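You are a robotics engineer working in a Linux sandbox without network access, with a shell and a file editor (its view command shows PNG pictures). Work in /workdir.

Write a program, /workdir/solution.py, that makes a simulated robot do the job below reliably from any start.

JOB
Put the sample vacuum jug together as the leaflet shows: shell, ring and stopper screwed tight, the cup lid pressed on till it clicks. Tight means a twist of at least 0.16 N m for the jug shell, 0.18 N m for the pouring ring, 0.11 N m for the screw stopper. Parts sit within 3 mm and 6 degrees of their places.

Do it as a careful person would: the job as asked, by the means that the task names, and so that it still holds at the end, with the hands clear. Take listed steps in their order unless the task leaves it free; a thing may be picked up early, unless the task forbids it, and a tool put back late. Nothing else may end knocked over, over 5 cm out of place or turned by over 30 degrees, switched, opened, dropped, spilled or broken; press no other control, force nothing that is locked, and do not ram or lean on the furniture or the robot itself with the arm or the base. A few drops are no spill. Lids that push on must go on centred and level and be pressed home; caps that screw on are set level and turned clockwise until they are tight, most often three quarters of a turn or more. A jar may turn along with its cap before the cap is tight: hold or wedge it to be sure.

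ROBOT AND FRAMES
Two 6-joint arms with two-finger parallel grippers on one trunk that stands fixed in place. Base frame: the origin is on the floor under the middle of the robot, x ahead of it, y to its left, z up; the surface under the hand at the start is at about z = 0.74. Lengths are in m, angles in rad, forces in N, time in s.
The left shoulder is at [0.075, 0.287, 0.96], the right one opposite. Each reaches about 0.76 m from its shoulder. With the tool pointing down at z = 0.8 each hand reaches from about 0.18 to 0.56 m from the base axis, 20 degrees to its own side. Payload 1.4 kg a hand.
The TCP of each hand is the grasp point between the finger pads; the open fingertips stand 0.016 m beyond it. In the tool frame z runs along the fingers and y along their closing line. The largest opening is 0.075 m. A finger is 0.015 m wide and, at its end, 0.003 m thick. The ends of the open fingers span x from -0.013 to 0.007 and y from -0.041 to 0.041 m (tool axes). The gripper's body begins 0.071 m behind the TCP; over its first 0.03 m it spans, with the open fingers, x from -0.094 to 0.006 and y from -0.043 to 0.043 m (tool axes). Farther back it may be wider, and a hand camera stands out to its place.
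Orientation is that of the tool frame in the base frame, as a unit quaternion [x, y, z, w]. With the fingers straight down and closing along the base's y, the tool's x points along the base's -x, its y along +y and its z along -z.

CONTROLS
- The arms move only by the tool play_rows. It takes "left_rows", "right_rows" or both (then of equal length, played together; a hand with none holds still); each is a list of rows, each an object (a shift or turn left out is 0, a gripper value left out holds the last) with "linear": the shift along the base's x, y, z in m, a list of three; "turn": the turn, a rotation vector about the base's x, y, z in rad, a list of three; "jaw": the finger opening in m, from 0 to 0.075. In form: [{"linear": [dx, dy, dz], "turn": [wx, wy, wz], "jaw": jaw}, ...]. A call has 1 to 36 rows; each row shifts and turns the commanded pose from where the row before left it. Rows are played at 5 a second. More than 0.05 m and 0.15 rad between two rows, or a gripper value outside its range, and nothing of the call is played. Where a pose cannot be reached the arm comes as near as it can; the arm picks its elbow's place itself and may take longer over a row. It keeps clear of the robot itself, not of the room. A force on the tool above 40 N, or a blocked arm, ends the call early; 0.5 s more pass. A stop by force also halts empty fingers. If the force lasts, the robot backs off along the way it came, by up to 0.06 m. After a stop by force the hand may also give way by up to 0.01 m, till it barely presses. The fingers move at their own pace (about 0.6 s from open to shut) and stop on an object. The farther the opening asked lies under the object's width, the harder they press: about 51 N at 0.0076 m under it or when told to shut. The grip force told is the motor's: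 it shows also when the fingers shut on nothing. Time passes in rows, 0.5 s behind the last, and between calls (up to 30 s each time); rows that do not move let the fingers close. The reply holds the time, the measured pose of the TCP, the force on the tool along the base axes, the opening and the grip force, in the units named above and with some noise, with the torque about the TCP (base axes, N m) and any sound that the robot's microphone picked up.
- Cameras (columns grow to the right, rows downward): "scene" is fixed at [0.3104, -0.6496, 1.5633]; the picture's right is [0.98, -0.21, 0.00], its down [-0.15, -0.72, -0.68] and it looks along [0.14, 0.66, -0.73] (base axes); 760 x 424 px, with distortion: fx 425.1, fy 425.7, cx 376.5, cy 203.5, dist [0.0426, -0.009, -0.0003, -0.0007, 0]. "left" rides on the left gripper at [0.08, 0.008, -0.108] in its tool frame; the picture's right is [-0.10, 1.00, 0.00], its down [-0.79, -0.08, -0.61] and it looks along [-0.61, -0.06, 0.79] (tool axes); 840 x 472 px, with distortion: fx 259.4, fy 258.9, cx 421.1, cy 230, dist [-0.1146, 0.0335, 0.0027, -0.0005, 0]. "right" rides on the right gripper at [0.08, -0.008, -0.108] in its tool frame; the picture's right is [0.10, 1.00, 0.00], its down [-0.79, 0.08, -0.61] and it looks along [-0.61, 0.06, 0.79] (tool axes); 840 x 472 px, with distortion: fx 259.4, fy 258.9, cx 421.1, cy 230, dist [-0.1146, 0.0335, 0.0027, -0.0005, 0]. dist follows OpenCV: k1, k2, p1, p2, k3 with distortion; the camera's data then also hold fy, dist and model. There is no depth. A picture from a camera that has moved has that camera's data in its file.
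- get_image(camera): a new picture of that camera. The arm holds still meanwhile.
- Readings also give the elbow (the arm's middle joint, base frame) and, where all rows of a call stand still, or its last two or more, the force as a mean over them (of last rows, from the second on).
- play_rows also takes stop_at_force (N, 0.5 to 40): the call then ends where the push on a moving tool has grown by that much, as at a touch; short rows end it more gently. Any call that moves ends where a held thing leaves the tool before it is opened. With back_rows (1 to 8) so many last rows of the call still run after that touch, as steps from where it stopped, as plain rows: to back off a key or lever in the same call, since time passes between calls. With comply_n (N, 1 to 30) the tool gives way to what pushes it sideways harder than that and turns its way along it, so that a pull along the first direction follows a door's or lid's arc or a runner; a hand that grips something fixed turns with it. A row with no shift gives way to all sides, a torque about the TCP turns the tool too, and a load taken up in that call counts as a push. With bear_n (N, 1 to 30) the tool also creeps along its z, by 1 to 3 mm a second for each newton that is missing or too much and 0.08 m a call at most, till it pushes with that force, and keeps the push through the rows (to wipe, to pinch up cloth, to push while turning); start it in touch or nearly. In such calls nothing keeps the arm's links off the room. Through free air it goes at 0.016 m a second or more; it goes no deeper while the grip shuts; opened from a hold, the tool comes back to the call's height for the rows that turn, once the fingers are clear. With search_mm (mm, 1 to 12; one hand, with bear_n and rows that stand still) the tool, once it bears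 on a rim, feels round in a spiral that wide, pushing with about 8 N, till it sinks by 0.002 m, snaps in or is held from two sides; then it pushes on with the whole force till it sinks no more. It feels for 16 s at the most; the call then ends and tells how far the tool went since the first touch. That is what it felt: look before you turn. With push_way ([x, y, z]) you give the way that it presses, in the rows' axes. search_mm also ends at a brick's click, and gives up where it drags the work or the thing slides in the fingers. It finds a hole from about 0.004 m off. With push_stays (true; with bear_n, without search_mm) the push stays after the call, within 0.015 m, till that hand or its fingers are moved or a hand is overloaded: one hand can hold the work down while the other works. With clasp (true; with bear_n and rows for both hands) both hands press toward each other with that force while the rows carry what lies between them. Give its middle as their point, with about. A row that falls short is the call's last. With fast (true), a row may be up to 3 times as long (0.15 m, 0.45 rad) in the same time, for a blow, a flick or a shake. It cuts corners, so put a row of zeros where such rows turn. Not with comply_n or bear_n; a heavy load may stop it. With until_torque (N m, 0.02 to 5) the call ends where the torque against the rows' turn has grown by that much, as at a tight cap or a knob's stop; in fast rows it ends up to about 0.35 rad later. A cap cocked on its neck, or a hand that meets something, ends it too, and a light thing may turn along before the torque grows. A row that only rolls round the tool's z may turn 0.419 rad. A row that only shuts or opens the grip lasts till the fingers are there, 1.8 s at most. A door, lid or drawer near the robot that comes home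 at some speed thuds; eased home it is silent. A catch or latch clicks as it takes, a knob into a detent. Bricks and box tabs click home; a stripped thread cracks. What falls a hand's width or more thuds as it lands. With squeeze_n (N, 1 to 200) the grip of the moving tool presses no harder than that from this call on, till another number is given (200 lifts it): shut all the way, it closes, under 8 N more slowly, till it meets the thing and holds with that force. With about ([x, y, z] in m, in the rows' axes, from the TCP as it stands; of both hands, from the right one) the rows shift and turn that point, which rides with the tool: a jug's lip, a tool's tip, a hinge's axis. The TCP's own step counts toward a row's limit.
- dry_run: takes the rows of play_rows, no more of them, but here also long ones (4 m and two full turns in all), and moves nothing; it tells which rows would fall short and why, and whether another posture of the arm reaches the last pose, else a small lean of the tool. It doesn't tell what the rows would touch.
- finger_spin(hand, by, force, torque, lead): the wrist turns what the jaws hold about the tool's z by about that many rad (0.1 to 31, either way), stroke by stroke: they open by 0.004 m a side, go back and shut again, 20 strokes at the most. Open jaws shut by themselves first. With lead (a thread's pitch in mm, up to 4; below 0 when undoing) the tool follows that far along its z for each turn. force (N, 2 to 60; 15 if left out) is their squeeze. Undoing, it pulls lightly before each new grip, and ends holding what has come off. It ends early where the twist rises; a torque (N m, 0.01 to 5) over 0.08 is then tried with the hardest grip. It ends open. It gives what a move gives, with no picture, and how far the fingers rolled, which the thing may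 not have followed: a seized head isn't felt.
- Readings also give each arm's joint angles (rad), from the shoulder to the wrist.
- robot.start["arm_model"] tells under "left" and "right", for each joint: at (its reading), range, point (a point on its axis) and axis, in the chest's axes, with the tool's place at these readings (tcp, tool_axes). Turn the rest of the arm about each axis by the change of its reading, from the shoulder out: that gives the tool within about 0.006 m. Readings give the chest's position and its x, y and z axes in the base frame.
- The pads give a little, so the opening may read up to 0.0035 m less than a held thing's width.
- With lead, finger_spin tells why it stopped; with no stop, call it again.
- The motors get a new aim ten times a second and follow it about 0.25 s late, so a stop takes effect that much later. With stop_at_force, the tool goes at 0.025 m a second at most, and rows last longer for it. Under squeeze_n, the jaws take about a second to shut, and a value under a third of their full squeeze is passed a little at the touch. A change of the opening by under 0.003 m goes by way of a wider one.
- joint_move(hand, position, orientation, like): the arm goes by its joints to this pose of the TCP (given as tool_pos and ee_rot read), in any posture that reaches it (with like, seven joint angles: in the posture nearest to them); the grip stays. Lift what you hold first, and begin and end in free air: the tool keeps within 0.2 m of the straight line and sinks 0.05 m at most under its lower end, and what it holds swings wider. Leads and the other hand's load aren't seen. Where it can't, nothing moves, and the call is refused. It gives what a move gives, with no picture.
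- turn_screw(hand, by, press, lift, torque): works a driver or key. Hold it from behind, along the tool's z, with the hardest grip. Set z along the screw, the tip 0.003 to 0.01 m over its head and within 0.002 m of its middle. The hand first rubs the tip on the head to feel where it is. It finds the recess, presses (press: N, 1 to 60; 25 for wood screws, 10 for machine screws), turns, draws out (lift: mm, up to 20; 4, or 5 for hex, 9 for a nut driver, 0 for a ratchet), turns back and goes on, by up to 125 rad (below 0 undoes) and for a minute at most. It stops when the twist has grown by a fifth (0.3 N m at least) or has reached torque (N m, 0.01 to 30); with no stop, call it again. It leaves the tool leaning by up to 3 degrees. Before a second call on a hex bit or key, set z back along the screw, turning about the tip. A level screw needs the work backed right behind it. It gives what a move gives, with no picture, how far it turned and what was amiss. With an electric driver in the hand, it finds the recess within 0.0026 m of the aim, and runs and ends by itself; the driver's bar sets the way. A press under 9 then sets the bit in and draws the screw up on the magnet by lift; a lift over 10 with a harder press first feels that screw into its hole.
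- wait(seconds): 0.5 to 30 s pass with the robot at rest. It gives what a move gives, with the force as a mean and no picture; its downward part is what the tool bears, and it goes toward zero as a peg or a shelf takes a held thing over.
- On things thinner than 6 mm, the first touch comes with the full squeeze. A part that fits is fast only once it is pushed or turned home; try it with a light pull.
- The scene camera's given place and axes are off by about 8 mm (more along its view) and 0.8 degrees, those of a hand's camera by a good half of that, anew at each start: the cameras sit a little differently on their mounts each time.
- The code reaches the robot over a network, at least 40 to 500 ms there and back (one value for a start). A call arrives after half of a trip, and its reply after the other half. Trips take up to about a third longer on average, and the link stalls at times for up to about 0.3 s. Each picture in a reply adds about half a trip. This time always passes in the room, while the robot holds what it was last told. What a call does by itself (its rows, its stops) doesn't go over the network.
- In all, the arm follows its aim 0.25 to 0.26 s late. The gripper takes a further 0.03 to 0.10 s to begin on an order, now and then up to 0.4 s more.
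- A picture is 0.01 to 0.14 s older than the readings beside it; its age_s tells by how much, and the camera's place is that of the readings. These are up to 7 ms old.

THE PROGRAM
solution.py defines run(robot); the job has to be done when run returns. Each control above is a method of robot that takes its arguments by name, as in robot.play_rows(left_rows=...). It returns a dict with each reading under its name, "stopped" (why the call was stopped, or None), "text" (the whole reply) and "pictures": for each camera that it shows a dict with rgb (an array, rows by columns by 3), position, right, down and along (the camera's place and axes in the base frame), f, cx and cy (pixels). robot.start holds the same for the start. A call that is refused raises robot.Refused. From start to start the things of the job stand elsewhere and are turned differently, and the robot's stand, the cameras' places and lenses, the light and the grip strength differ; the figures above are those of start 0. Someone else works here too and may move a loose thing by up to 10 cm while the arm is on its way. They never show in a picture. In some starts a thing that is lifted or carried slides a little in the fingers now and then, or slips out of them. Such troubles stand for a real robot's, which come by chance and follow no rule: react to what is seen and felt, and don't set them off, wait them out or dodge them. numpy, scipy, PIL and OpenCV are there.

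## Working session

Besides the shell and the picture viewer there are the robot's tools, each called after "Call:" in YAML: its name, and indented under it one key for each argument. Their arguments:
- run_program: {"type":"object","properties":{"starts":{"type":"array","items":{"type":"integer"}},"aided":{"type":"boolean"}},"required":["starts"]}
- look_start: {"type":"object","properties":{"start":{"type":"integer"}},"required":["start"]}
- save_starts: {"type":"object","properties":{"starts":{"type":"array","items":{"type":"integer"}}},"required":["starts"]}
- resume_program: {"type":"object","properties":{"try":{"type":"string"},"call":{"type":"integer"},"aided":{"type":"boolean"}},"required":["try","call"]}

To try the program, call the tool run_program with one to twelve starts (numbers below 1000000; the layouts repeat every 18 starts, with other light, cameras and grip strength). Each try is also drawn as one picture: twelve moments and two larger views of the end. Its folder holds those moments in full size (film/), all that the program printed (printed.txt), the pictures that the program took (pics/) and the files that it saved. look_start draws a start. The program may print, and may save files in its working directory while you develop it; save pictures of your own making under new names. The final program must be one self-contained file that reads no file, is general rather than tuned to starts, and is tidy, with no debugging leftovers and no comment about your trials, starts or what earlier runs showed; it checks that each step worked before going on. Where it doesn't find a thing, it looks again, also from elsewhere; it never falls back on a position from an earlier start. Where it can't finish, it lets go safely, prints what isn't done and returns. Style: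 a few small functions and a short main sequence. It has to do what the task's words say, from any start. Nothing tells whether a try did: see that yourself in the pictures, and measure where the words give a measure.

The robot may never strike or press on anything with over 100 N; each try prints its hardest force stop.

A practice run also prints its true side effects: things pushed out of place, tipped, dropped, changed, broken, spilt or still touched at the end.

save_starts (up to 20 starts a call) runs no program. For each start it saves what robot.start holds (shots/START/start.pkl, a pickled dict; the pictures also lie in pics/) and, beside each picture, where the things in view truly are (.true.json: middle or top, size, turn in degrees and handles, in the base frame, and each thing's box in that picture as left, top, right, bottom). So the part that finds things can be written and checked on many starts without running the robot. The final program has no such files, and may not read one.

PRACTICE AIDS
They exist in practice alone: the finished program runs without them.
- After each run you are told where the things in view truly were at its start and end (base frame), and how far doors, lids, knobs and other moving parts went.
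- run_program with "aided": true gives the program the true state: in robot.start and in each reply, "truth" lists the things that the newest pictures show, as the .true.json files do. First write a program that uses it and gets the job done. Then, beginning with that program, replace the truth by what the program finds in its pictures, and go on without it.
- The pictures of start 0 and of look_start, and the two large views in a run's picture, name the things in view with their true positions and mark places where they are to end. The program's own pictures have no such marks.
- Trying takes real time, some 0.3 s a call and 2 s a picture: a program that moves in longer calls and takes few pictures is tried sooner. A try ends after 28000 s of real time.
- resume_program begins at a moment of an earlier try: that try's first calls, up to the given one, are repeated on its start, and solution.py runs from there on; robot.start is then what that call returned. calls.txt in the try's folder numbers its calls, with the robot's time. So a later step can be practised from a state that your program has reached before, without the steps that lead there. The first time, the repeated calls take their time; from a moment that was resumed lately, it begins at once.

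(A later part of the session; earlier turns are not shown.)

```bash
cd /workdir && wc -l src/*.py && cat build.sh && cat src/a_geo.py src/b_things.py
```

```text
  122 src/a_geo.py
  197 src/b_things.py
  277 src/c_vision.py
  137 src/d_arm.py
   68 src/dev.py
  124 src/e_find.py
  213 src/f_plan.py
  268 src/g_work.py
   34 src/h_main.py
 1440 total
#!/bin/bash
# usage: build.sh main.py
cd /workdir; cat src/[a-z]_*.py src/dev.py $1 > solution.py; python3 -m py_compile solution.py
"""Puts the sample vacuum jug together in the order of its leaflet.

Both arms are first calibrated against the work board with their own cameras. Every part is then
found by matching its outline, picked up, measured in the fingers, set on the jug and checked.
"""
import collections
import functools
import itertools

import cv2
import numpy as np
from scipy.optimize import least_squares
from scipy.spatial.distance import cdist
from scipy.spatial.transform import Rotation

MM, DEG = 1e-3, np.pi / 180
UP = np.array([0.0, 0.0, 1.0])
RANDOM = np.random.default_rng(1)


class Trouble(Exception):
    """A step did not work out."""


# ---------------------------------------------------------------- poses (4 x 4 matrices)

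def unit(v):
    return v / np.maximum(np.linalg.norm(v, axis=-1, keepdims=True), 1e-12)


def shift(x=0.0, y=0.0, z=0.0):
    pose = np.eye(4)
    pose[:3, 3] = x, y, z
    return pose


def turn(axis, angle):
    i, j = (axis + 1) % 3, (axis + 2) % 3
    pose = np.eye(4)
    pose[i, i] = pose[j, j] = np.cos(angle)
    pose[j, i], pose[i, j] = np.sin(angle), -np.sin(angle)
    return pose


def inverse(pose):
    back = np.eye(4)
    back[:3, :3] = pose[:3, :3].T
    back[:3, 3] = -pose[:3, 3] @ pose[:3, :3]
    return back


def carry(pose, points):
    return points @ pose[:3, :3].T + pose[:3, 3]


def nudged(pose, step):
    """The pose shifted by step[:3] and turned about its own origin by step[3:], in base axes."""
    moved = pose.copy()
    moved[:3, 3] += step[:3]
    moved[:3, :3] = Rotation.from_rotvec(step[3:]).as_matrix() @ pose[:3, :3]
    return moved


def gap(start, end):
    """The step that nudges start onto end."""
    return np.r_[end[:3, 3] - start[:3, 3], Rotation.from_matrix(end[:3, :3] @ start[:3, :3].T).as_rotvec()]


def aligned(pose, axis):
    """The pose turned by the shortest way until its z lies along axis."""
    normal = np.cross(pose[:3, 2], axis)
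    angle = np.arctan2(np.linalg.norm(normal), pose[:3, 2] @ axis)
    return nudged(pose, np.r_[0, 0, 0, (unit(normal) if normal.any() else pose[:3, 0]) * angle])


def lean(pose):
    return np.arccos(np.clip(pose[2, 2], -1, 1))


# ---------------------------------------------------------------- the arms' kinematics

SIDE = {"left": 1, "right": -1}
JOINT_LOW = np.array([-2.583, -1.535, 0.035, -1.535, 0.035, -2.059])
JOINT_HIGH = np.array([3.019, 2.059, 3.054, 1.535, 3.106, 2.059])
FOOT_TILT = np.array([0, -0.88]) * DEG
UPPER_ARM, FOREARM, FOREARM_BEND, WRIST, HAND, CRANK = 0.264, 0.25224, 0.24017, 0.074, 0.1663, 0.044


def links(side, q):
    """Poses of the shoulder, elbow, wrist, hand and tool at joint angles q."""
    shoulder = shift(0.06, 0.3 * side, 0.96) @ turn(2, -side * q[0]) @ shift(0.02) @ turn(1, q[1])
    elbow = shoulder @ shift(z=UPPER_ARM) @ turn(1, q[2] - FOREARM_BEND)
    wrist = elbow @ shift(z=FOREARM) @ turn(1, q[3] + FOREARM_BEND)
    hand = wrist @ shift(z=WRIST) @ turn(0, -side * (q[4] - np.pi / 2))
    return shoulder, elbow, wrist, hand, hand @ turn(2, -side * q[5]) @ shift(CRANK, 0, HAND)


def joints_for(side, tool):
    """Joint angles for a tool pose; a pose out of reach gives a straight arm."""
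    centre = tool[:3, 3] - CRANK * tool[:3, 0] - HAND * tool[:3, 2] - (0.06, 0.3 * side, 0.96)
    yaw = np.arctan2(centre[1], centre[0])
    m = turn(2, -yaw) @ tool
    pitch = np.arctan2(m[0, 2], m[2, 2]) % (2 * np.pi)
    out, up = np.hypot(*centre[:2]) - 0.02 - WRIST * np.sin(pitch), centre[2] - WRIST * np.cos(pitch)
    bend = np.arccos(np.clip((out ** 2 + up ** 2 - UPPER_ARM ** 2 - FOREARM ** 2) / (2 * UPPER_ARM * FOREARM), -1, 1))
    lift = np.arctan2(out, up) - np.arctan2(FOREARM * np.sin(bend), UPPER_ARM + FOREARM * np.cos(bend))
    return np.array([-side * yaw, lift, bend + FOREARM_BEND, pitch - lift - bend - FOREARM_BEND,
                     np.pi / 2 + side * np.arcsin(np.clip(m[1, 2], -1, 1)), -side * np.arctan2(m[1, 0], m[1, 1])])


def sag(q):
    """How far the joints give under the arm's own weight, unseen by their readings."""
    upper_arm, forearm, hand = np.sin([q[1], q[1] + q[2] - FOREARM_BEND, q[1] + q[2] + q[3]]) * (1, 1, np.sin(q[4]))
    elbow = 0.25 * forearm + 0.08 * hand
    return np.array([0, 0.41 * upper_arm + elbow, elbow - 0.15, 0.48 * hand, 0, 0]) * DEG


def tool_pose(place, yaw=0.0, pitch=0.0, roll=0.0):
    """Fingers down, then leaning away from the robot by pitch and to the side by roll."""
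    return shift(*place) @ turn(2, yaw) @ turn(0, roll) @ turn(1, np.pi - pitch)


# ---------------------------------------------------------------- the things and their shapes

TABLE_Z, BOARD_Z = 0.740, 0.749
BOARD_HALF = np.array([0.16, 0.44])
FIXTURES = {"post": (-0.010, -0.190), "socket": (-0.125, -0.275)}  # on the board, from its middle

# Sections of the turned shapes: (radius, height) in mm, counter-clockwise.
SECTIONS = {
    "base": [(0, 0), (51, 0.6), (51, 9.5), (46, 9.5), (46, 19.9), (43.4, 22), (43.2, 3.1), (7.7, 3.1), (6.6, 8.1), (0, 8.1)],
    "cushion": [(8.6, 0), (29, 0), (29, 13), (26.9, 13), (26.9, 8), (8.6, 8)],
    "liner": [(0, 0), (23, 0), (40, 18), (40, 98.7), (22.7, 124.6), (17.3, 124.6), (17.3, 159.7), (15, 160), (15, 110), (0, 110)],
    "seal": [(18.3, 0), (22.4, 0), (22.4, 11.8), (18.3, 11.8)],
    "shell": [(47.5, 0), (50.5, 0), (50.5, 104), (47.8, 112), (44, 119), (30.5, 138.3), (25.8, 138.3), (25.8, 167.5),
              (23.4, 168), (23.4, 139), (47.5, 104)],
    "handle": [(26.7, 0), (31, 0), (31, 12), (26.7, 12)],
    "ring": [(26.5, 0), (29.5, 0), (29.5, 20), (21.9, 20), (21.9, 29.3), (15.6, 29.5), (15.6, 16.8), (26.5, 16.8)],
    "stopper": [(0, 0), (13.6, 0), (13.6, 29.5), (19.2, 29.5), (19.2, 45.8), (0, 45.8)],
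    "cup": [(24, 0), (27, 0), (27, 34), (0, 34), (0, 31), (24, 31)],
    "post": [(0, 0), (50.2, 0), (50.2, 22), (30.7, 22), (30.7, 95), (25.3, 95), (25.3, 111), (0, 111)],
    "socket": [(14, 0), (20, 0), (20, 12), (14, 12)],
}
BOW = np.array([(31, 0, 6), (70, 0, 6), (80.5, 0, -38), (75.5, 0, -78), (60, 0, -87)]) * MM
BOW_RADIUS = 5.8 * MM
COLOURS = {"base": "teal", "cushion": "red", "liner": "grey", "seal": "grey", "shell": "teal", "handle": "teal",
           "ring": "grey", "stopper": "black", "cup": "teal"}


class Turned:
    """A solid of revolution about the z axis of its frame."""

    def __init__(self, section, frame=np.eye(4)):
        self.corners, self.frame = np.array(section, float) * MM, frame
        self.sides = np.roll(self.corners, -1, 0) - self.corners
        self.ways = unit(self.sides)
        self.normals = self.ways[:, ::-1] * (1, -1)
        self.radius, self.height = self.corners.max(0)

    def hides(self, points, eye):
        """Which of the points lie behind the solid, seen from eye."""
        back = inverse(self.frame)
        p = carry(back, points)
        ray = carry(back, eye) - p
        rise = np.where(np.abs(self.sides[:, 1]) < 1e-6, 1e-6, self.sides[:, 1])
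        slope, above = self.sides[:, 0] / rise, p[:, 2:] - self.corners[:, 1]
        r0, r1 = self.corners[:, 0] + slope * above, slope * ray[:, 2:]
        a = (ray[:, :2] ** 2).sum(1)[:, None] - r1 * r1
        b = (p[:, :2] * ray[:, :2]).sum(1)[:, None] - r0 * r1
        square = b * b - a * ((p[:, :2] ** 2).sum(1)[:, None] - r0 * r0)
        t = (np.sqrt(np.maximum(square, 0)) * np.array([-1, 1])[:, None, None] - b) / (a + 1e-30)
        along = (above + t * ray[:, 2:]) / rise
        return ((square > 0) & (t > 0) & (t < 1) & (along >= 0) & (along <= 1)).any((0, 2))

    def outline(self, eye, step):
        """Points on the rims and flanks seen from eye, with their tangents and outward normals."""
        x, y, z = carry(inverse(self.frame), eye)
        facing, rows = np.arctan2(y, x), []
        for i, (corner, side, way, normal) in enumerate(zip(self.corners, self.sides, self.ways, self.normals)):
            if corner[0] > 0 and way @ self.ways[i - 1] < 0.85:
                angles = facing + np.linspace(0, 2 * np.pi, max(8, int(2 * np.pi * corner[0] / step)), endpoint=False)
                rows.append(np.c_[angles, np.tile([*corner, 0, 0, 1, *unit(normal + self.normals[i - 1])], (len(angles), 1))])
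            graze = (normal @ corner - normal[1] * z) / (normal[0] * np.hypot(x, y) + 1e-12)
            if normal[0] > 1e-3 and abs(graze) < 1:
                count = max(1, int(np.linalg.norm(side) / step))
                spots = corner + ((np.arange(count) + 0.5) / count)[:, None] * side
                for angle in facing + np.arccos(graze) * np.array([1, -1]):
                    rows.append(np.c_[np.full(count, angle), spots, np.tile([*way, 0, *normal], (count, 1))])
        angle, r, h, tr, th, around, nr, nh = np.vstack(rows).T[:, :, None]
        out = np.c_[np.cos(angle), np.sin(angle), 0 * angle]
        axes = self.frame[:3, :3].T
        return (carry(self.frame, r * out + h * UP), (tr * out + th * UP + around * np.cross(UP, out)) @ axes,
                (nr * out + nh * UP) @ axes)

    def skin(self, step):
        """Points spread over the surface."""
        rings = [corner + side * f for corner, side in zip(self.corners, self.sides)
                 for f in np.arange(0, 1, step / np.linalg.norm(side))]
        return carry(self.frame, np.array([(r * np.cos(a), r * np.sin(a), h) for r, h in rings
                                           for a in np.linspace(0, 2 * np.pi, max(6, int(2 * np.pi * r / step)), endpoint=False)]))

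    def distance(self, points):
        """Distance of points from the surface, below zero inside."""
        p = carry(inverse(self.frame), points)
        rel = np.c_[np.hypot(p[:, 0], p[:, 1]), p[:, 2]][:, None] - self.corners
        along = np.clip((rel * self.sides).sum(2) / (self.sides ** 2).sum(1), 0, 1)
        apart = np.linalg.norm(rel - along[..., None] * self.sides, axis=2)
        apart[:, (self.corners[:, 0] == 0) & (self.sides[:, 0] == 0)] = 1
        level = rel[..., 1] / np.where(self.sides[:, 1] == 0, 1e-12, self.sides[:, 1])
        inside = ((level >= 0) & (level < 1) & (level * self.sides[:, 0] > rel[..., 0])).sum(1) % 2
        return apart.min(1) * (1 - 2 * inside)


def rod(start, end, radius):
    length = np.linalg.norm(end - start) / MM
    return Turned([(0, 0), (radius / MM, 0), (radius / MM, length), (0, length)], aligned(shift(*start), unit(end - start)))


class Thing:
    """A rigid thing: its solids and, once found, its pose (origin in the middle of its foot)."""

    def __init__(self, name, pose=None):
        self.name, self.pose = name, pose
        self.solids = [Turned(SECTIONS[name])]
        self.radius, self.height = self.solids[0].radius, self.solids[0].height
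        if name == "handle":
            self.solids += [rod(a, b, BOW_RADIUS) for a, b in zip(BOW, BOW[1:])]
        self.skins = [solid.skin(self.radius / 3.5) for solid in self.solids]
        self.skin = np.vstack(self.skins)
        self.middle = (self.skin.min(0) + self.skin.max(0)) / 2
        self.size = np.linalg.norm(self.skin - self.middle, axis=1).max()
        self.spread = self.size if name == "handle" else self.radius

    def pieces(self, pose=None):
        """Sets of points whose hulls cover the thing."""
        return [carry(self.pose if pose is None else pose, skin) for skin in self.skins]

    def hides(self, points, eye, pose=None):
        back = inverse(self.pose if pose is None else pose)
        return np.any([solid.hides(carry(back, points), carry(back, eye)) for solid in self.solids], 0)

    def outline(self, eye, step, pose):
        parts = [solid.outline(carry(inverse(pose), eye), step) for solid in self.solids]
        parts[1:] = [[a[np.abs(part[1] @ solid.frame[:3, 2]) > 0.9] for a in part] for part, solid in zip(parts[1:], self.solids[1:])]
        points, tangents, normals = (np.vstack(column) for column in zip(*parts))
        seen = ~self.hides(carry(pose, points + 0.3 * MM * normals), eye, pose)
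        return carry(pose, points[seen]), tangents[seen] @ pose[:3, :3].T

    def distance(self, points, pose=None):
        """Distance of points from the surface; a lower bound for those that are far off."""
        local = carry(inverse(self.pose if pose is None else pose), points)
        apart = np.linalg.norm(local - self.middle, axis=1) - self.size
        near = apart < 0.08
        if near.any():
            apart[near] = np.min([solid.distance(local[near]) for solid in self.solids], 0)
        return apart


class Board:
    """The work board with its two wooden fixtures; the origin is the middle of its top."""
    name = "board"

    def __init__(self, pose):
        self.pose = pose
        self.fixtures = [(Thing(name), shift(*place)) for name, place in FIXTURES.items()]

    def pieces(self):
        """Sets of points whose hulls cover the fixtures, the leaflet, the tub and the board's edges."""
        def box(low, high):
            return np.array(list(itertools.product(*np.linspace(low, high, 7).T)))

        leaflet = box((0.172, -0.185, -0.009), (0.18, 0.27, 0.265))
        leaflet[:, 0] += 0.7 * (leaflet[:, 2] + 0.009)
        corners = np.c_[BOARD_HALF * [(-1, -1), (1, -1), (1, 1), (-1, 1), (-1, -1)], np.zeros(5)]
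        edges = [box(a - 0.009 * UP, b) for ends in itertools.pairwise(corners) for a, b in itertools.pairwise(np.linspace(*ends, 16))]
        return ([carry(self.pose, points) for points in (leaflet, box((-0.35, -0.7, 0), (-0.08, -0.47, 0.09)), *edges)]
                + [piece for thing, place in self.fixtures for piece in thing.pieces(self.pose @ place)])

    def hides(self, points, eye, pose=None):
        pose = self.pose if pose is None else pose
        return np.any([thing.hides(points, eye, pose @ place) for thing, place in self.fixtures], 0)

    def outline(self, eye, step, pose):
        parts = [thing.outline(eye, step, pose @ place) for thing, place in self.fixtures]
        corners = carry(pose, np.c_[BOARD_HALF * [(-1, -1), (1, -1), (1, 1), (-1, 1)], np.zeros(4)])
        for a, b in zip(corners, np.roll(corners, -1, 0)):
            points, way = np.linspace(a, b, int(np.linalg.norm(b - a) / step / 1.5)), unit(b - a)
            for drop in (0, BOARD_Z - TABLE_Z)[:1 + ((eye - a) @ np.cross(way, UP) > 0.05)]:
                parts.append((points - drop * UP, np.tile(way, (len(points), 1))))
        points, tangents = (np.vstack(column) for column in zip(*parts))
        seen = ~self.hides(points + 3 * MM * unit(eye - points), eye, pose)
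        return points[seen], tangents[seen]

    def inside(self, points):
        """How far points lie within the board's edge, seen from above."""
        return (BOARD_HALF - np.abs(carry(inverse(self.pose), points)[..., :2])).min(-1)

    def on_table(self, points):
        """Which points lie over the part of the table that is in reach."""
        x, y, _ = carry(inverse(self.pose), points).T
        return (points[:, 0] > 0.18) & (x > -0.39) & (x < 0.19) & (y > -0.56) & (y < 0.62)

    def floor(self, points):
        return np.where(self.inside(points) > 0, BOARD_Z, TABLE_Z)

    def ground(self, points):
        """Distance from the table and the board's plate."""
        return np.minimum(points[:, 2] - TABLE_Z, np.maximum(-self.inside(points), points[:, 2] - BOARD_Z))

    def distance(self, points):
        """Distance from the fixtures, the leaflet behind the board, the tub beside it and the robot's platform."""
        x, y, z = (carry(inverse(self.pose), points) + (BOARD_Z - TABLE_Z) * UP).T
        leaflet = np.max([(0.172 + 0.7 * z - x) / 1.22, np.abs(y - 0.04) - 0.23, z - 0.27], 0)
        tub = np.max([y + 0.467, x + 0.075, z - 0.1], 0)
        platform = np.maximum(points[:, 0] - 0.164, points[:, 2] - 0.864)
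        fixtures = [thing.distance(points, self.pose @ place) for thing, place in self.fixtures]
        return np.min([leaflet, tub, platform, *fixtures], 0)
```

```bash
cd /workdir && cat src/d_arm.py src/e_find.py
```

```text
# ---------------------------------------------------------------- one arm

def balls(places, radius):
    return np.c_[np.array(list(places), float), np.full(len(places), radius)] * MM


# The arm as balls (x, y, z, radius), in the frames of its links.
FINGER_BALLS = np.vstack([balls([(x, 1.5, z) for x, z in ((5, 14), (0, 14), (-5, 14), (5, 7), (-3, 5), (-11, 6))], 1.8),
                          balls([(x, 3.2, z) for x, z in ((3.5, -2), (-6, -3), (-15, -3), (3.5, -11), (-9, -12), (-23, -12))], 3.5),
                          balls([(x, 7, -25) for x in (1, -14, -30)], 6.5), balls([(x, 10, -40) for x in (-2, -22, -42)], 10),
                          balls([(x, 14, -60) for x in (-4, -30, -55, -80)], 14)])
GRIPPER_BALLS = np.vstack([balls(list(itertools.product((-10, -44, -78), (-34, 0, 34), [-82])), 21),
                           balls([(-44, 0, z) for z in (-110, -140, -170, -195)], 36),
                           balls([(x, 0, -119) for x in (0, 20, 40, 60)], 11)])
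CAMERA_BALLS = balls([(0, 0, -12)], 21)
WRIST_BALLS = balls([(-58, 0, 0), (-78, 0, 0), (-45, 0, -40)], 42)
LINK_BALLS = balls([(0, 0, z) for z in range(0, 260, 42)], 48)
COLUMN_BALLS = balls([(0, 0, z) for z in range(760, 980, 40)], 60)
STIFFNESS = np.array([80, 80, 80, 10, 10, 10])  # of the joints, N m / rad


class Arm:
    """One arm. Poses are true ones: the calibrated errors of its readings are allowed for."""

    def __init__(self, robot, name):
        self.robot, self.name, self.side = robot, name, SIDE[name]
        self.read(robot.start)
        self.command, self.trim = self.reading, np.zeros(6)
        self.held, self.grip = None, None
        self.given_mount = self.seen_mount = inverse(self.reading) @ camera_pose(robot.start["pictures"][name])
        self.set_errors(np.zeros(len(ARM_DOUBT)))

    def set_errors(self, errors):
        home = np.array([0, 0.4, 1.8, 0.94, np.pi / 2, 0])
        self.errors = errors
        tilted = nudged(np.eye(4), np.r_[0, 0, 0, errors[15:] + FOOT_TILT, 0])
        self.foot = shift(*(errors[6:9] + (links(self.side, home)[-1] - tilted @ links(self.side, home + errors[:6] + sag(home))[-1])[:3, 3])) @ tilted
        self.mount = nudged(np.eye(4), errors[9:15]) @ self.seen_mount

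    def read(self, reply):
        self.reply = reply
        self.reading = shift(*reply[self.name + "_tool_pos"])
        rough = links(self.side, np.delete(reply[self.name + "_joint angles"], 2))[-1]
        self.reading[:3, :3] = rough[:3, :3]
        self.q = joints_for(self.side, self.reading)
        self.width = reply[self.name + "_width"]
        self.force = np.array(reply.get(self.name + "_mean force") or reply[self.name + "_contact_force"])
        self.moment = np.array(reply[self.name + "_moment"])

    def tool_at(self, q):
        return self.foot @ links(self.side, q + self.errors[:6] + sag(q))[-1]

    @property
    def tool(self):
        return self.tool_at(self.q)

    def joints(self, tool):
        q = joints_for(self.side, inverse(self.foot) @ tool) - self.errors[:6]
        return q - sag(q)

    def slack(self, tool):
        """How far (rad) the arm is from its joint limits and from being straight; below zero out of reach."""
        q = self.joints(tool)
        true = q + self.errors[:6]
        return min((np.minimum(q, true) - JOINT_LOW).min(), (JOINT_HIGH - np.maximum(q, true)).min(), (q[2] - FOREARM_BEND - 0.18) / 2)

    def body(self, q, width):
        """The arm at joint angles q as three sets of balls: its gripper, its wrist and forearm, and the rest."""
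        shoulder, elbow, _, hand, tool = (self.foot @ link for link in links(self.side, q + self.errors[:6] + sag(q)))
        fingers = [(FINGER_BALLS + (0, width / 2, 0, 0)) * (1, side, 1, 1) for side in (1, -1)]
        gripper, camera, wrist, forearm, upper_arm, column = (np.c_[carry(frame, group[:, :3]), group[:, 3]] for frame, group in (
            (tool, np.vstack([*fingers, GRIPPER_BALLS])), (tool @ self.given_mount, CAMERA_BALLS), (hand, WRIST_BALLS),
            (elbow, LINK_BALLS), (shoulder, LINK_BALLS), (shift(0.06, 0.3 * self.side), COLUMN_BALLS)))
        return np.vstack([gripper, camera]), np.vstack([wrist, forearm]), np.vstack([upper_arm, column])

    def play(self, commands, jaw=None, rest=0):
        """Plays commanded poses as rows, then some rows at rest."""
        rows = []
        for command in commands:
            step, self.command = gap(self.command, command), command
            rows.append({"linear": step[:3].tolist(), "turn": step[3:].tolist()})
        rows += [{} for _ in range(rest)]
        if jaw is not None:
            rows[0]["jaw"] = float(np.clip(jaw, 0, 0.075))
        for first in range(0, len(rows), 36):
            self.read(self.robot.play_rows(**{self.name + "_rows": rows[first:first + 36]}))
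            if self.held:
                self.held.pose = self.tool @ self.grip
            if self.reply["stopped"]:
                self.command, self.trim = self.reading, np.zeros(6)
                raise Trouble(f"the {self.name} arm was stopped: {self.reply['stopped']}")

    def swing(self, waypoints, pace=1.0, **options):
        """Goes through the joint angles in waypoints on straight lines in joint space."""
        commands, q = [], joints_for(self.side, self.command)
        for goal in waypoints:
            fine = [links(self.side, q + (goal - q) * f)[-1] for f in np.linspace(0, 1, 9)]
            steps = np.array([gap(a, b) for a, b in zip(fine, fine[1:])])
            size = max(np.linalg.norm(steps[:, :3], axis=1).max() / 0.042, np.linalg.norm(steps[:, 3:], axis=1).max() / 0.13)
            commands += [links(self.side, q + (goal - q) * f)[-1] for f in np.linspace(0, 1, int(8 * size / pace) + 2)[1:]]
            commands.append(commands[-1])
            q = goal
        self.trim = np.zeros(6)
        self.play(commands, **options)

    def aim(self, tool, press=0.0):
        """The command that, with the trim found so far, holds the tool pose and presses down by some newtons."""
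        q = self.joints(nudged(tool, self.trim))
        levers = np.array([links(self.side, q + step)[-1][2, 3] - links(self.side, q - step)[-1][2, 3] for step in np.eye(6) * 1e-4]) / 2e-4
        return links(self.side, q - press * levers / STIFFNESS)[-1]

    def glide(self, tool, step=0.02, press=0.0, **options):
        """Goes straight to the tool pose."""
        move = gap(self.command, self.aim(tool, press))
        count = 1 + int(max(np.linalg.norm(move[:3]) / step, np.linalg.norm(move[3:]) / 0.1))
        self.play([nudged(self.command, move * (i + 1) / count) for i in range(count)], **options)

    def miss(self, tool, point):
        """The step still to go to the tool pose, for a point in the tool's frame."""
        return gap(self.tool @ shift(*point), tool @ shift(*point))

    def servo(self, tool, point, tolerance, limit=0.02):
        """Goes to the tool pose and trims the command, by limit at most, until the point is there; returns the miss."""
        bounds = self.trim + np.outer([-1, 1], np.repeat([limit, limit / 0.2], 3))
        for attempt in range(9):
            self.glide(tool)
            miss = self.miss(tool, point)
            crooked = np.linalg.norm(miss[3:]) > 0.5 * DEG and attempt < 4
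            if np.linalg.norm(miss[:3]) < tolerance and not crooked or attempt == 8:
                return miss
            twist = miss[3:] * crooked
            self.trim = np.clip(self.trim + 0.65 * np.r_[miss[:3] - np.cross(twist, tool[:3, :3] @ point), twist], *bounds)

    def look(self):
        return View(self, self.robot.get_image(camera=self.name)["pictures"][self.name])


# ---------------------------------------------------------------- finding the parts

# Joint angles, the same for either arm, that hold the hand well above everything on the table.
SURVEY = np.array([(-0.54, 0.14, 1.52, 1.38, 1.52, -0.54), (-0.24, 0.45, 1.15, 1.13, 1.75, -0.77), (0.22, 0.62, 0.88, 1.35, 1.6, -0.6),
                   (0.65, 0.35, 1.25, 1.10, 1.80, 0.98), (0.92, 0.40, 1.28, 1.38, 1.60, -0.38), (0.42, 0.06, 1.68, 1.38, 1.25, 0.30),
                   (-0.05, -0.22, 1.75, 1.28, 1.19, -1.1)])
PARKED = np.array([-0.93, -0.07, 1.72, 1.30, 1.57, -0.42])
SIGHTS = unit(np.array([way for way in itertools.product(range(-3, 4), repeat=3) if np.abs(way).max() == 3], np.float32))


class Search:
    """Looks for one part in some views, among the things that are known."""

    def __init__(self, part, views, known):
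        self.part, self.views, self.board = part, views, known[0]
        self.skin = (part.skin - part.middle)[RANDOM.permutation(len(part.skin))[:150]].astype(np.float32)
        self.templates = np.array([self.template(sight) for sight in SIGHTS], np.float32)
        self.edge_maps = [view.edge_distances() for view in views]
        self.free = [view.uncovered(known[1:]) for view in views]
        self.colour = [colour_match(view.colours(1.2), COLOURS[part.name]) for view in views]
        self.seeds = np.vstack([self.sightings(*maps, known) for maps in zip(views, self.edge_maps, self.colour)])

    def template(self, sight):
        """Outline points seen from one side, the same a little farther along the outline, and some surface points."""
        points, tangents = self.part.outline(self.part.middle + 0.33 * sight, self.part.radius / 8, np.eye(4))
        picks = np.linspace(0, len(points) - 1, 44).astype(int)
        return np.vstack([points[picks] - self.part.middle, (points + MM * tangents)[picks] - self.part.middle, self.skin[:12]])

    def sightings(self, view, edge_map, colour, known):
        """Places over the table at which the view may show an unexplained edge of the part."""
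        rows, columns = np.nonzero((edge_map.min(0) == 0) & (cv2.dilate(colour, np.ones((3, 3))) * view.uncovered(known) > 0.5))
        rays, eye = view.rays(np.c_[columns, rows]), view.pose[:3, 3]
        heights = TABLE_Z + RANDOM.uniform(0, 0.01 + self.part.size * 1.4, len(rays))
        places = eye + rays * ((heights - eye[2]) / np.minimum(rays[:, 2], -1e-3))[:, None]
        return places[self.board.on_table(places)]

    def scores(self, turns, middles, blur):
        """How well the part, turned and placed so, agrees with the edges and colours in the views."""
        closeness = np.exp(-0.5 * (np.arange(256) / 4 / blur) ** 2).astype(np.float32)
        total = weights = 0
        for view, edge_map, free, colour in zip(self.views, self.edge_maps, self.free, self.colour):
            camera = view.pose.astype(np.float32)
            sights = (((camera[:3, 3] - middles)[:, None] @ turns)[:, 0] @ SIGHTS.T).argmax(1)
            local = (middles - camera[:3, 3]) @ camera[:3, :3]
            pixels = view.pixels(self.templates[sights] @ (turns.transpose(0, 2, 1) @ camera[:3, :3]) + local[:, None])
            along = pixels[:, 44:88] - pixels[:, :44]
            way = np.rint(np.arctan2(along[..., 1], along[..., 0]) * (8 / np.pi)).astype(int)
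            columns, rows = (np.clip(pixels[..., i] + 0.5, 0, free.shape[1 - i] - 1).astype(int) for i in (0, 1))
            at = rows[:, :44], columns[:, :44]
            agree = closeness[edge_map[(way % 8, *at)]] - 0.7 * closeness[edge_map[((way + 4) % 8, *at)]]
            nearness = 1 / np.linalg.norm(local, axis=1)
            total = total + (agree * free[at]).mean(1) * (0.15 + colour[rows[:, 88:], columns[:, 88:]].mean(1)) * nearness
            weights = weights + free[at].mean(1) * nearness
        return total / (weights + 3)

    def guesses(self, turns, spin):
        """The best poses, well apart, in which the part could rest; turns are its likely attitudes, spin their doubt."""
        if not len(self.seeds):
            return []
        middles = RANDOM.choice(self.seeds, len(turns)) - turns.apply(RANDOM.choice(self.skin, len(turns)))
        for blur, count in ((5, 120), (4, 80), (3, 60), (2.5, 40), (2, 30), (1.5, 20), (1.5, 4)):
            points = self.skin @ turns.as_matrix().transpose(0, 2, 1) + middles[:, None]
            middles[:, 2] += (self.board.floor(points) - points[..., 2]).max(1)
            order = np.argsort(-self.scores(turns.as_matrix().astype(np.float32), middles.astype(np.float32), blur))[:3000]
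            kinds, best = np.c_[middles / 0.015, turns.apply(UP) / 0.4, turns.apply((self.part.middle[0] / 0.01, 0, 0))], []
            while len(order) and len(best) < count:
                best.append(order[0])
                order = order[np.linalg.norm(kinds[order] - kinds[order[0]], axis=1) > 1]
            picks = np.repeat(best, 30)
            noise = RANDOM.normal(size=(len(picks), 6)) * RANDOM.uniform(0.3, 1, (len(picks), 1)) * (np.arange(len(picks)) % 30 > 0)[:, None] * blur
            middles, turns = middles[picks] + noise[:, :3] * 2 * MM, Rotation.from_rotvec(noise[:, 3:] * spin) * turns[picks]
        return [nudged(np.eye(4), np.r_[middle, way]) @ shift(*-self.part.middle) for middle, way in zip(middles[::30], turns[::30].as_rotvec())]


def attitudes(part, upright):
    """Random attitudes in which the part may rest, and the doubt in them."""
    if part.name == "handle":
        return Rotation.random(30000, RANDOM), np.full(3, 0.06)
    tips = RANDOM.choice([0] if upright else [np.pi / 2, np.pi / 2, np.pi], 5000 if upright else 15000)
    return Rotation.from_euler("ZY", np.c_[RANDOM.uniform(-np.pi, np.pi, len(tips)), tips]), np.array([0.02, 0.02, 0.06])


def colour_share(part, views):
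    """How much of the part's place has its colour in the views."""
    shares = []
    for view in views:
        pixels = view.project(carry(part.pose, part.skin))
        shares += list(colour_match(sample(view.colours(0.8), pixels[view.shows(pixels)]), COLOURS[part.name]))
    return np.sum(shares) / (len(shares) + 1)


def refit(part, views, others, reach=12, tilt=1.5):
    """Corrects the pose of a part at rest; returns how well it matches, from 0 to 1."""
    middle = shift(*carry(part.pose, part.middle))
    spin = tilt * (part.name == "handle" or 45 * DEG < lean(part.pose) < 135 * DEG) * 2
    spread = doubt(np.array([reach / 2.5, reach / 2.5, 2]), np.array([tilt, tilt, spin]), middle, part.pose[:3, 3])
    match = adjust(views, {part: spread}, (reach, 4, 2.5), others, tries=200)[part]
    return match * min(1, colour_share(part, views) / 0.5)


def come_to_rest(part, board):
    """Stands a part that is nearly upright, and clear of the board's edge, flat on what is under it."""
    inside = board.inside(part.pose[:3, 3])
    if lean(part.pose) < 5 * DEG and part.name != "handle" and not -part.radius - 2 * MM < inside < 2 * MM:
        middle = carry(part.pose, part.middle)
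        part.pose = aligned(part.pose, UP)
        part.pose[:3, 3] = *middle[:2], board.floor(middle)


def find(part, views, others):
    """Searches the table for the part and sets its pose; returns how well it matches."""
    search, found = Search(part, views, others), [(0, part.pose)]
    for upright in (True, False):
        for part.pose in search.guesses(*attitudes(part, upright)):
            near = sorted((view for view in views if view.shows(view.project(carry(part.pose, part.middle[None])))[0]),
                          key=lambda view: np.linalg.norm(view.pose[:3, 3] - part.pose[:3, 3]))[:7]
            found.append((refit(part, near, others, 7, 6), part.pose))
        match, part.pose = max(found, key=lambda pair: pair[0])
        log("  find", part.name, upright, len(search.seeds), np.round([m for m, _ in found[1:]], 2)) #D
        if match > 0.5:
            break
    return match
```

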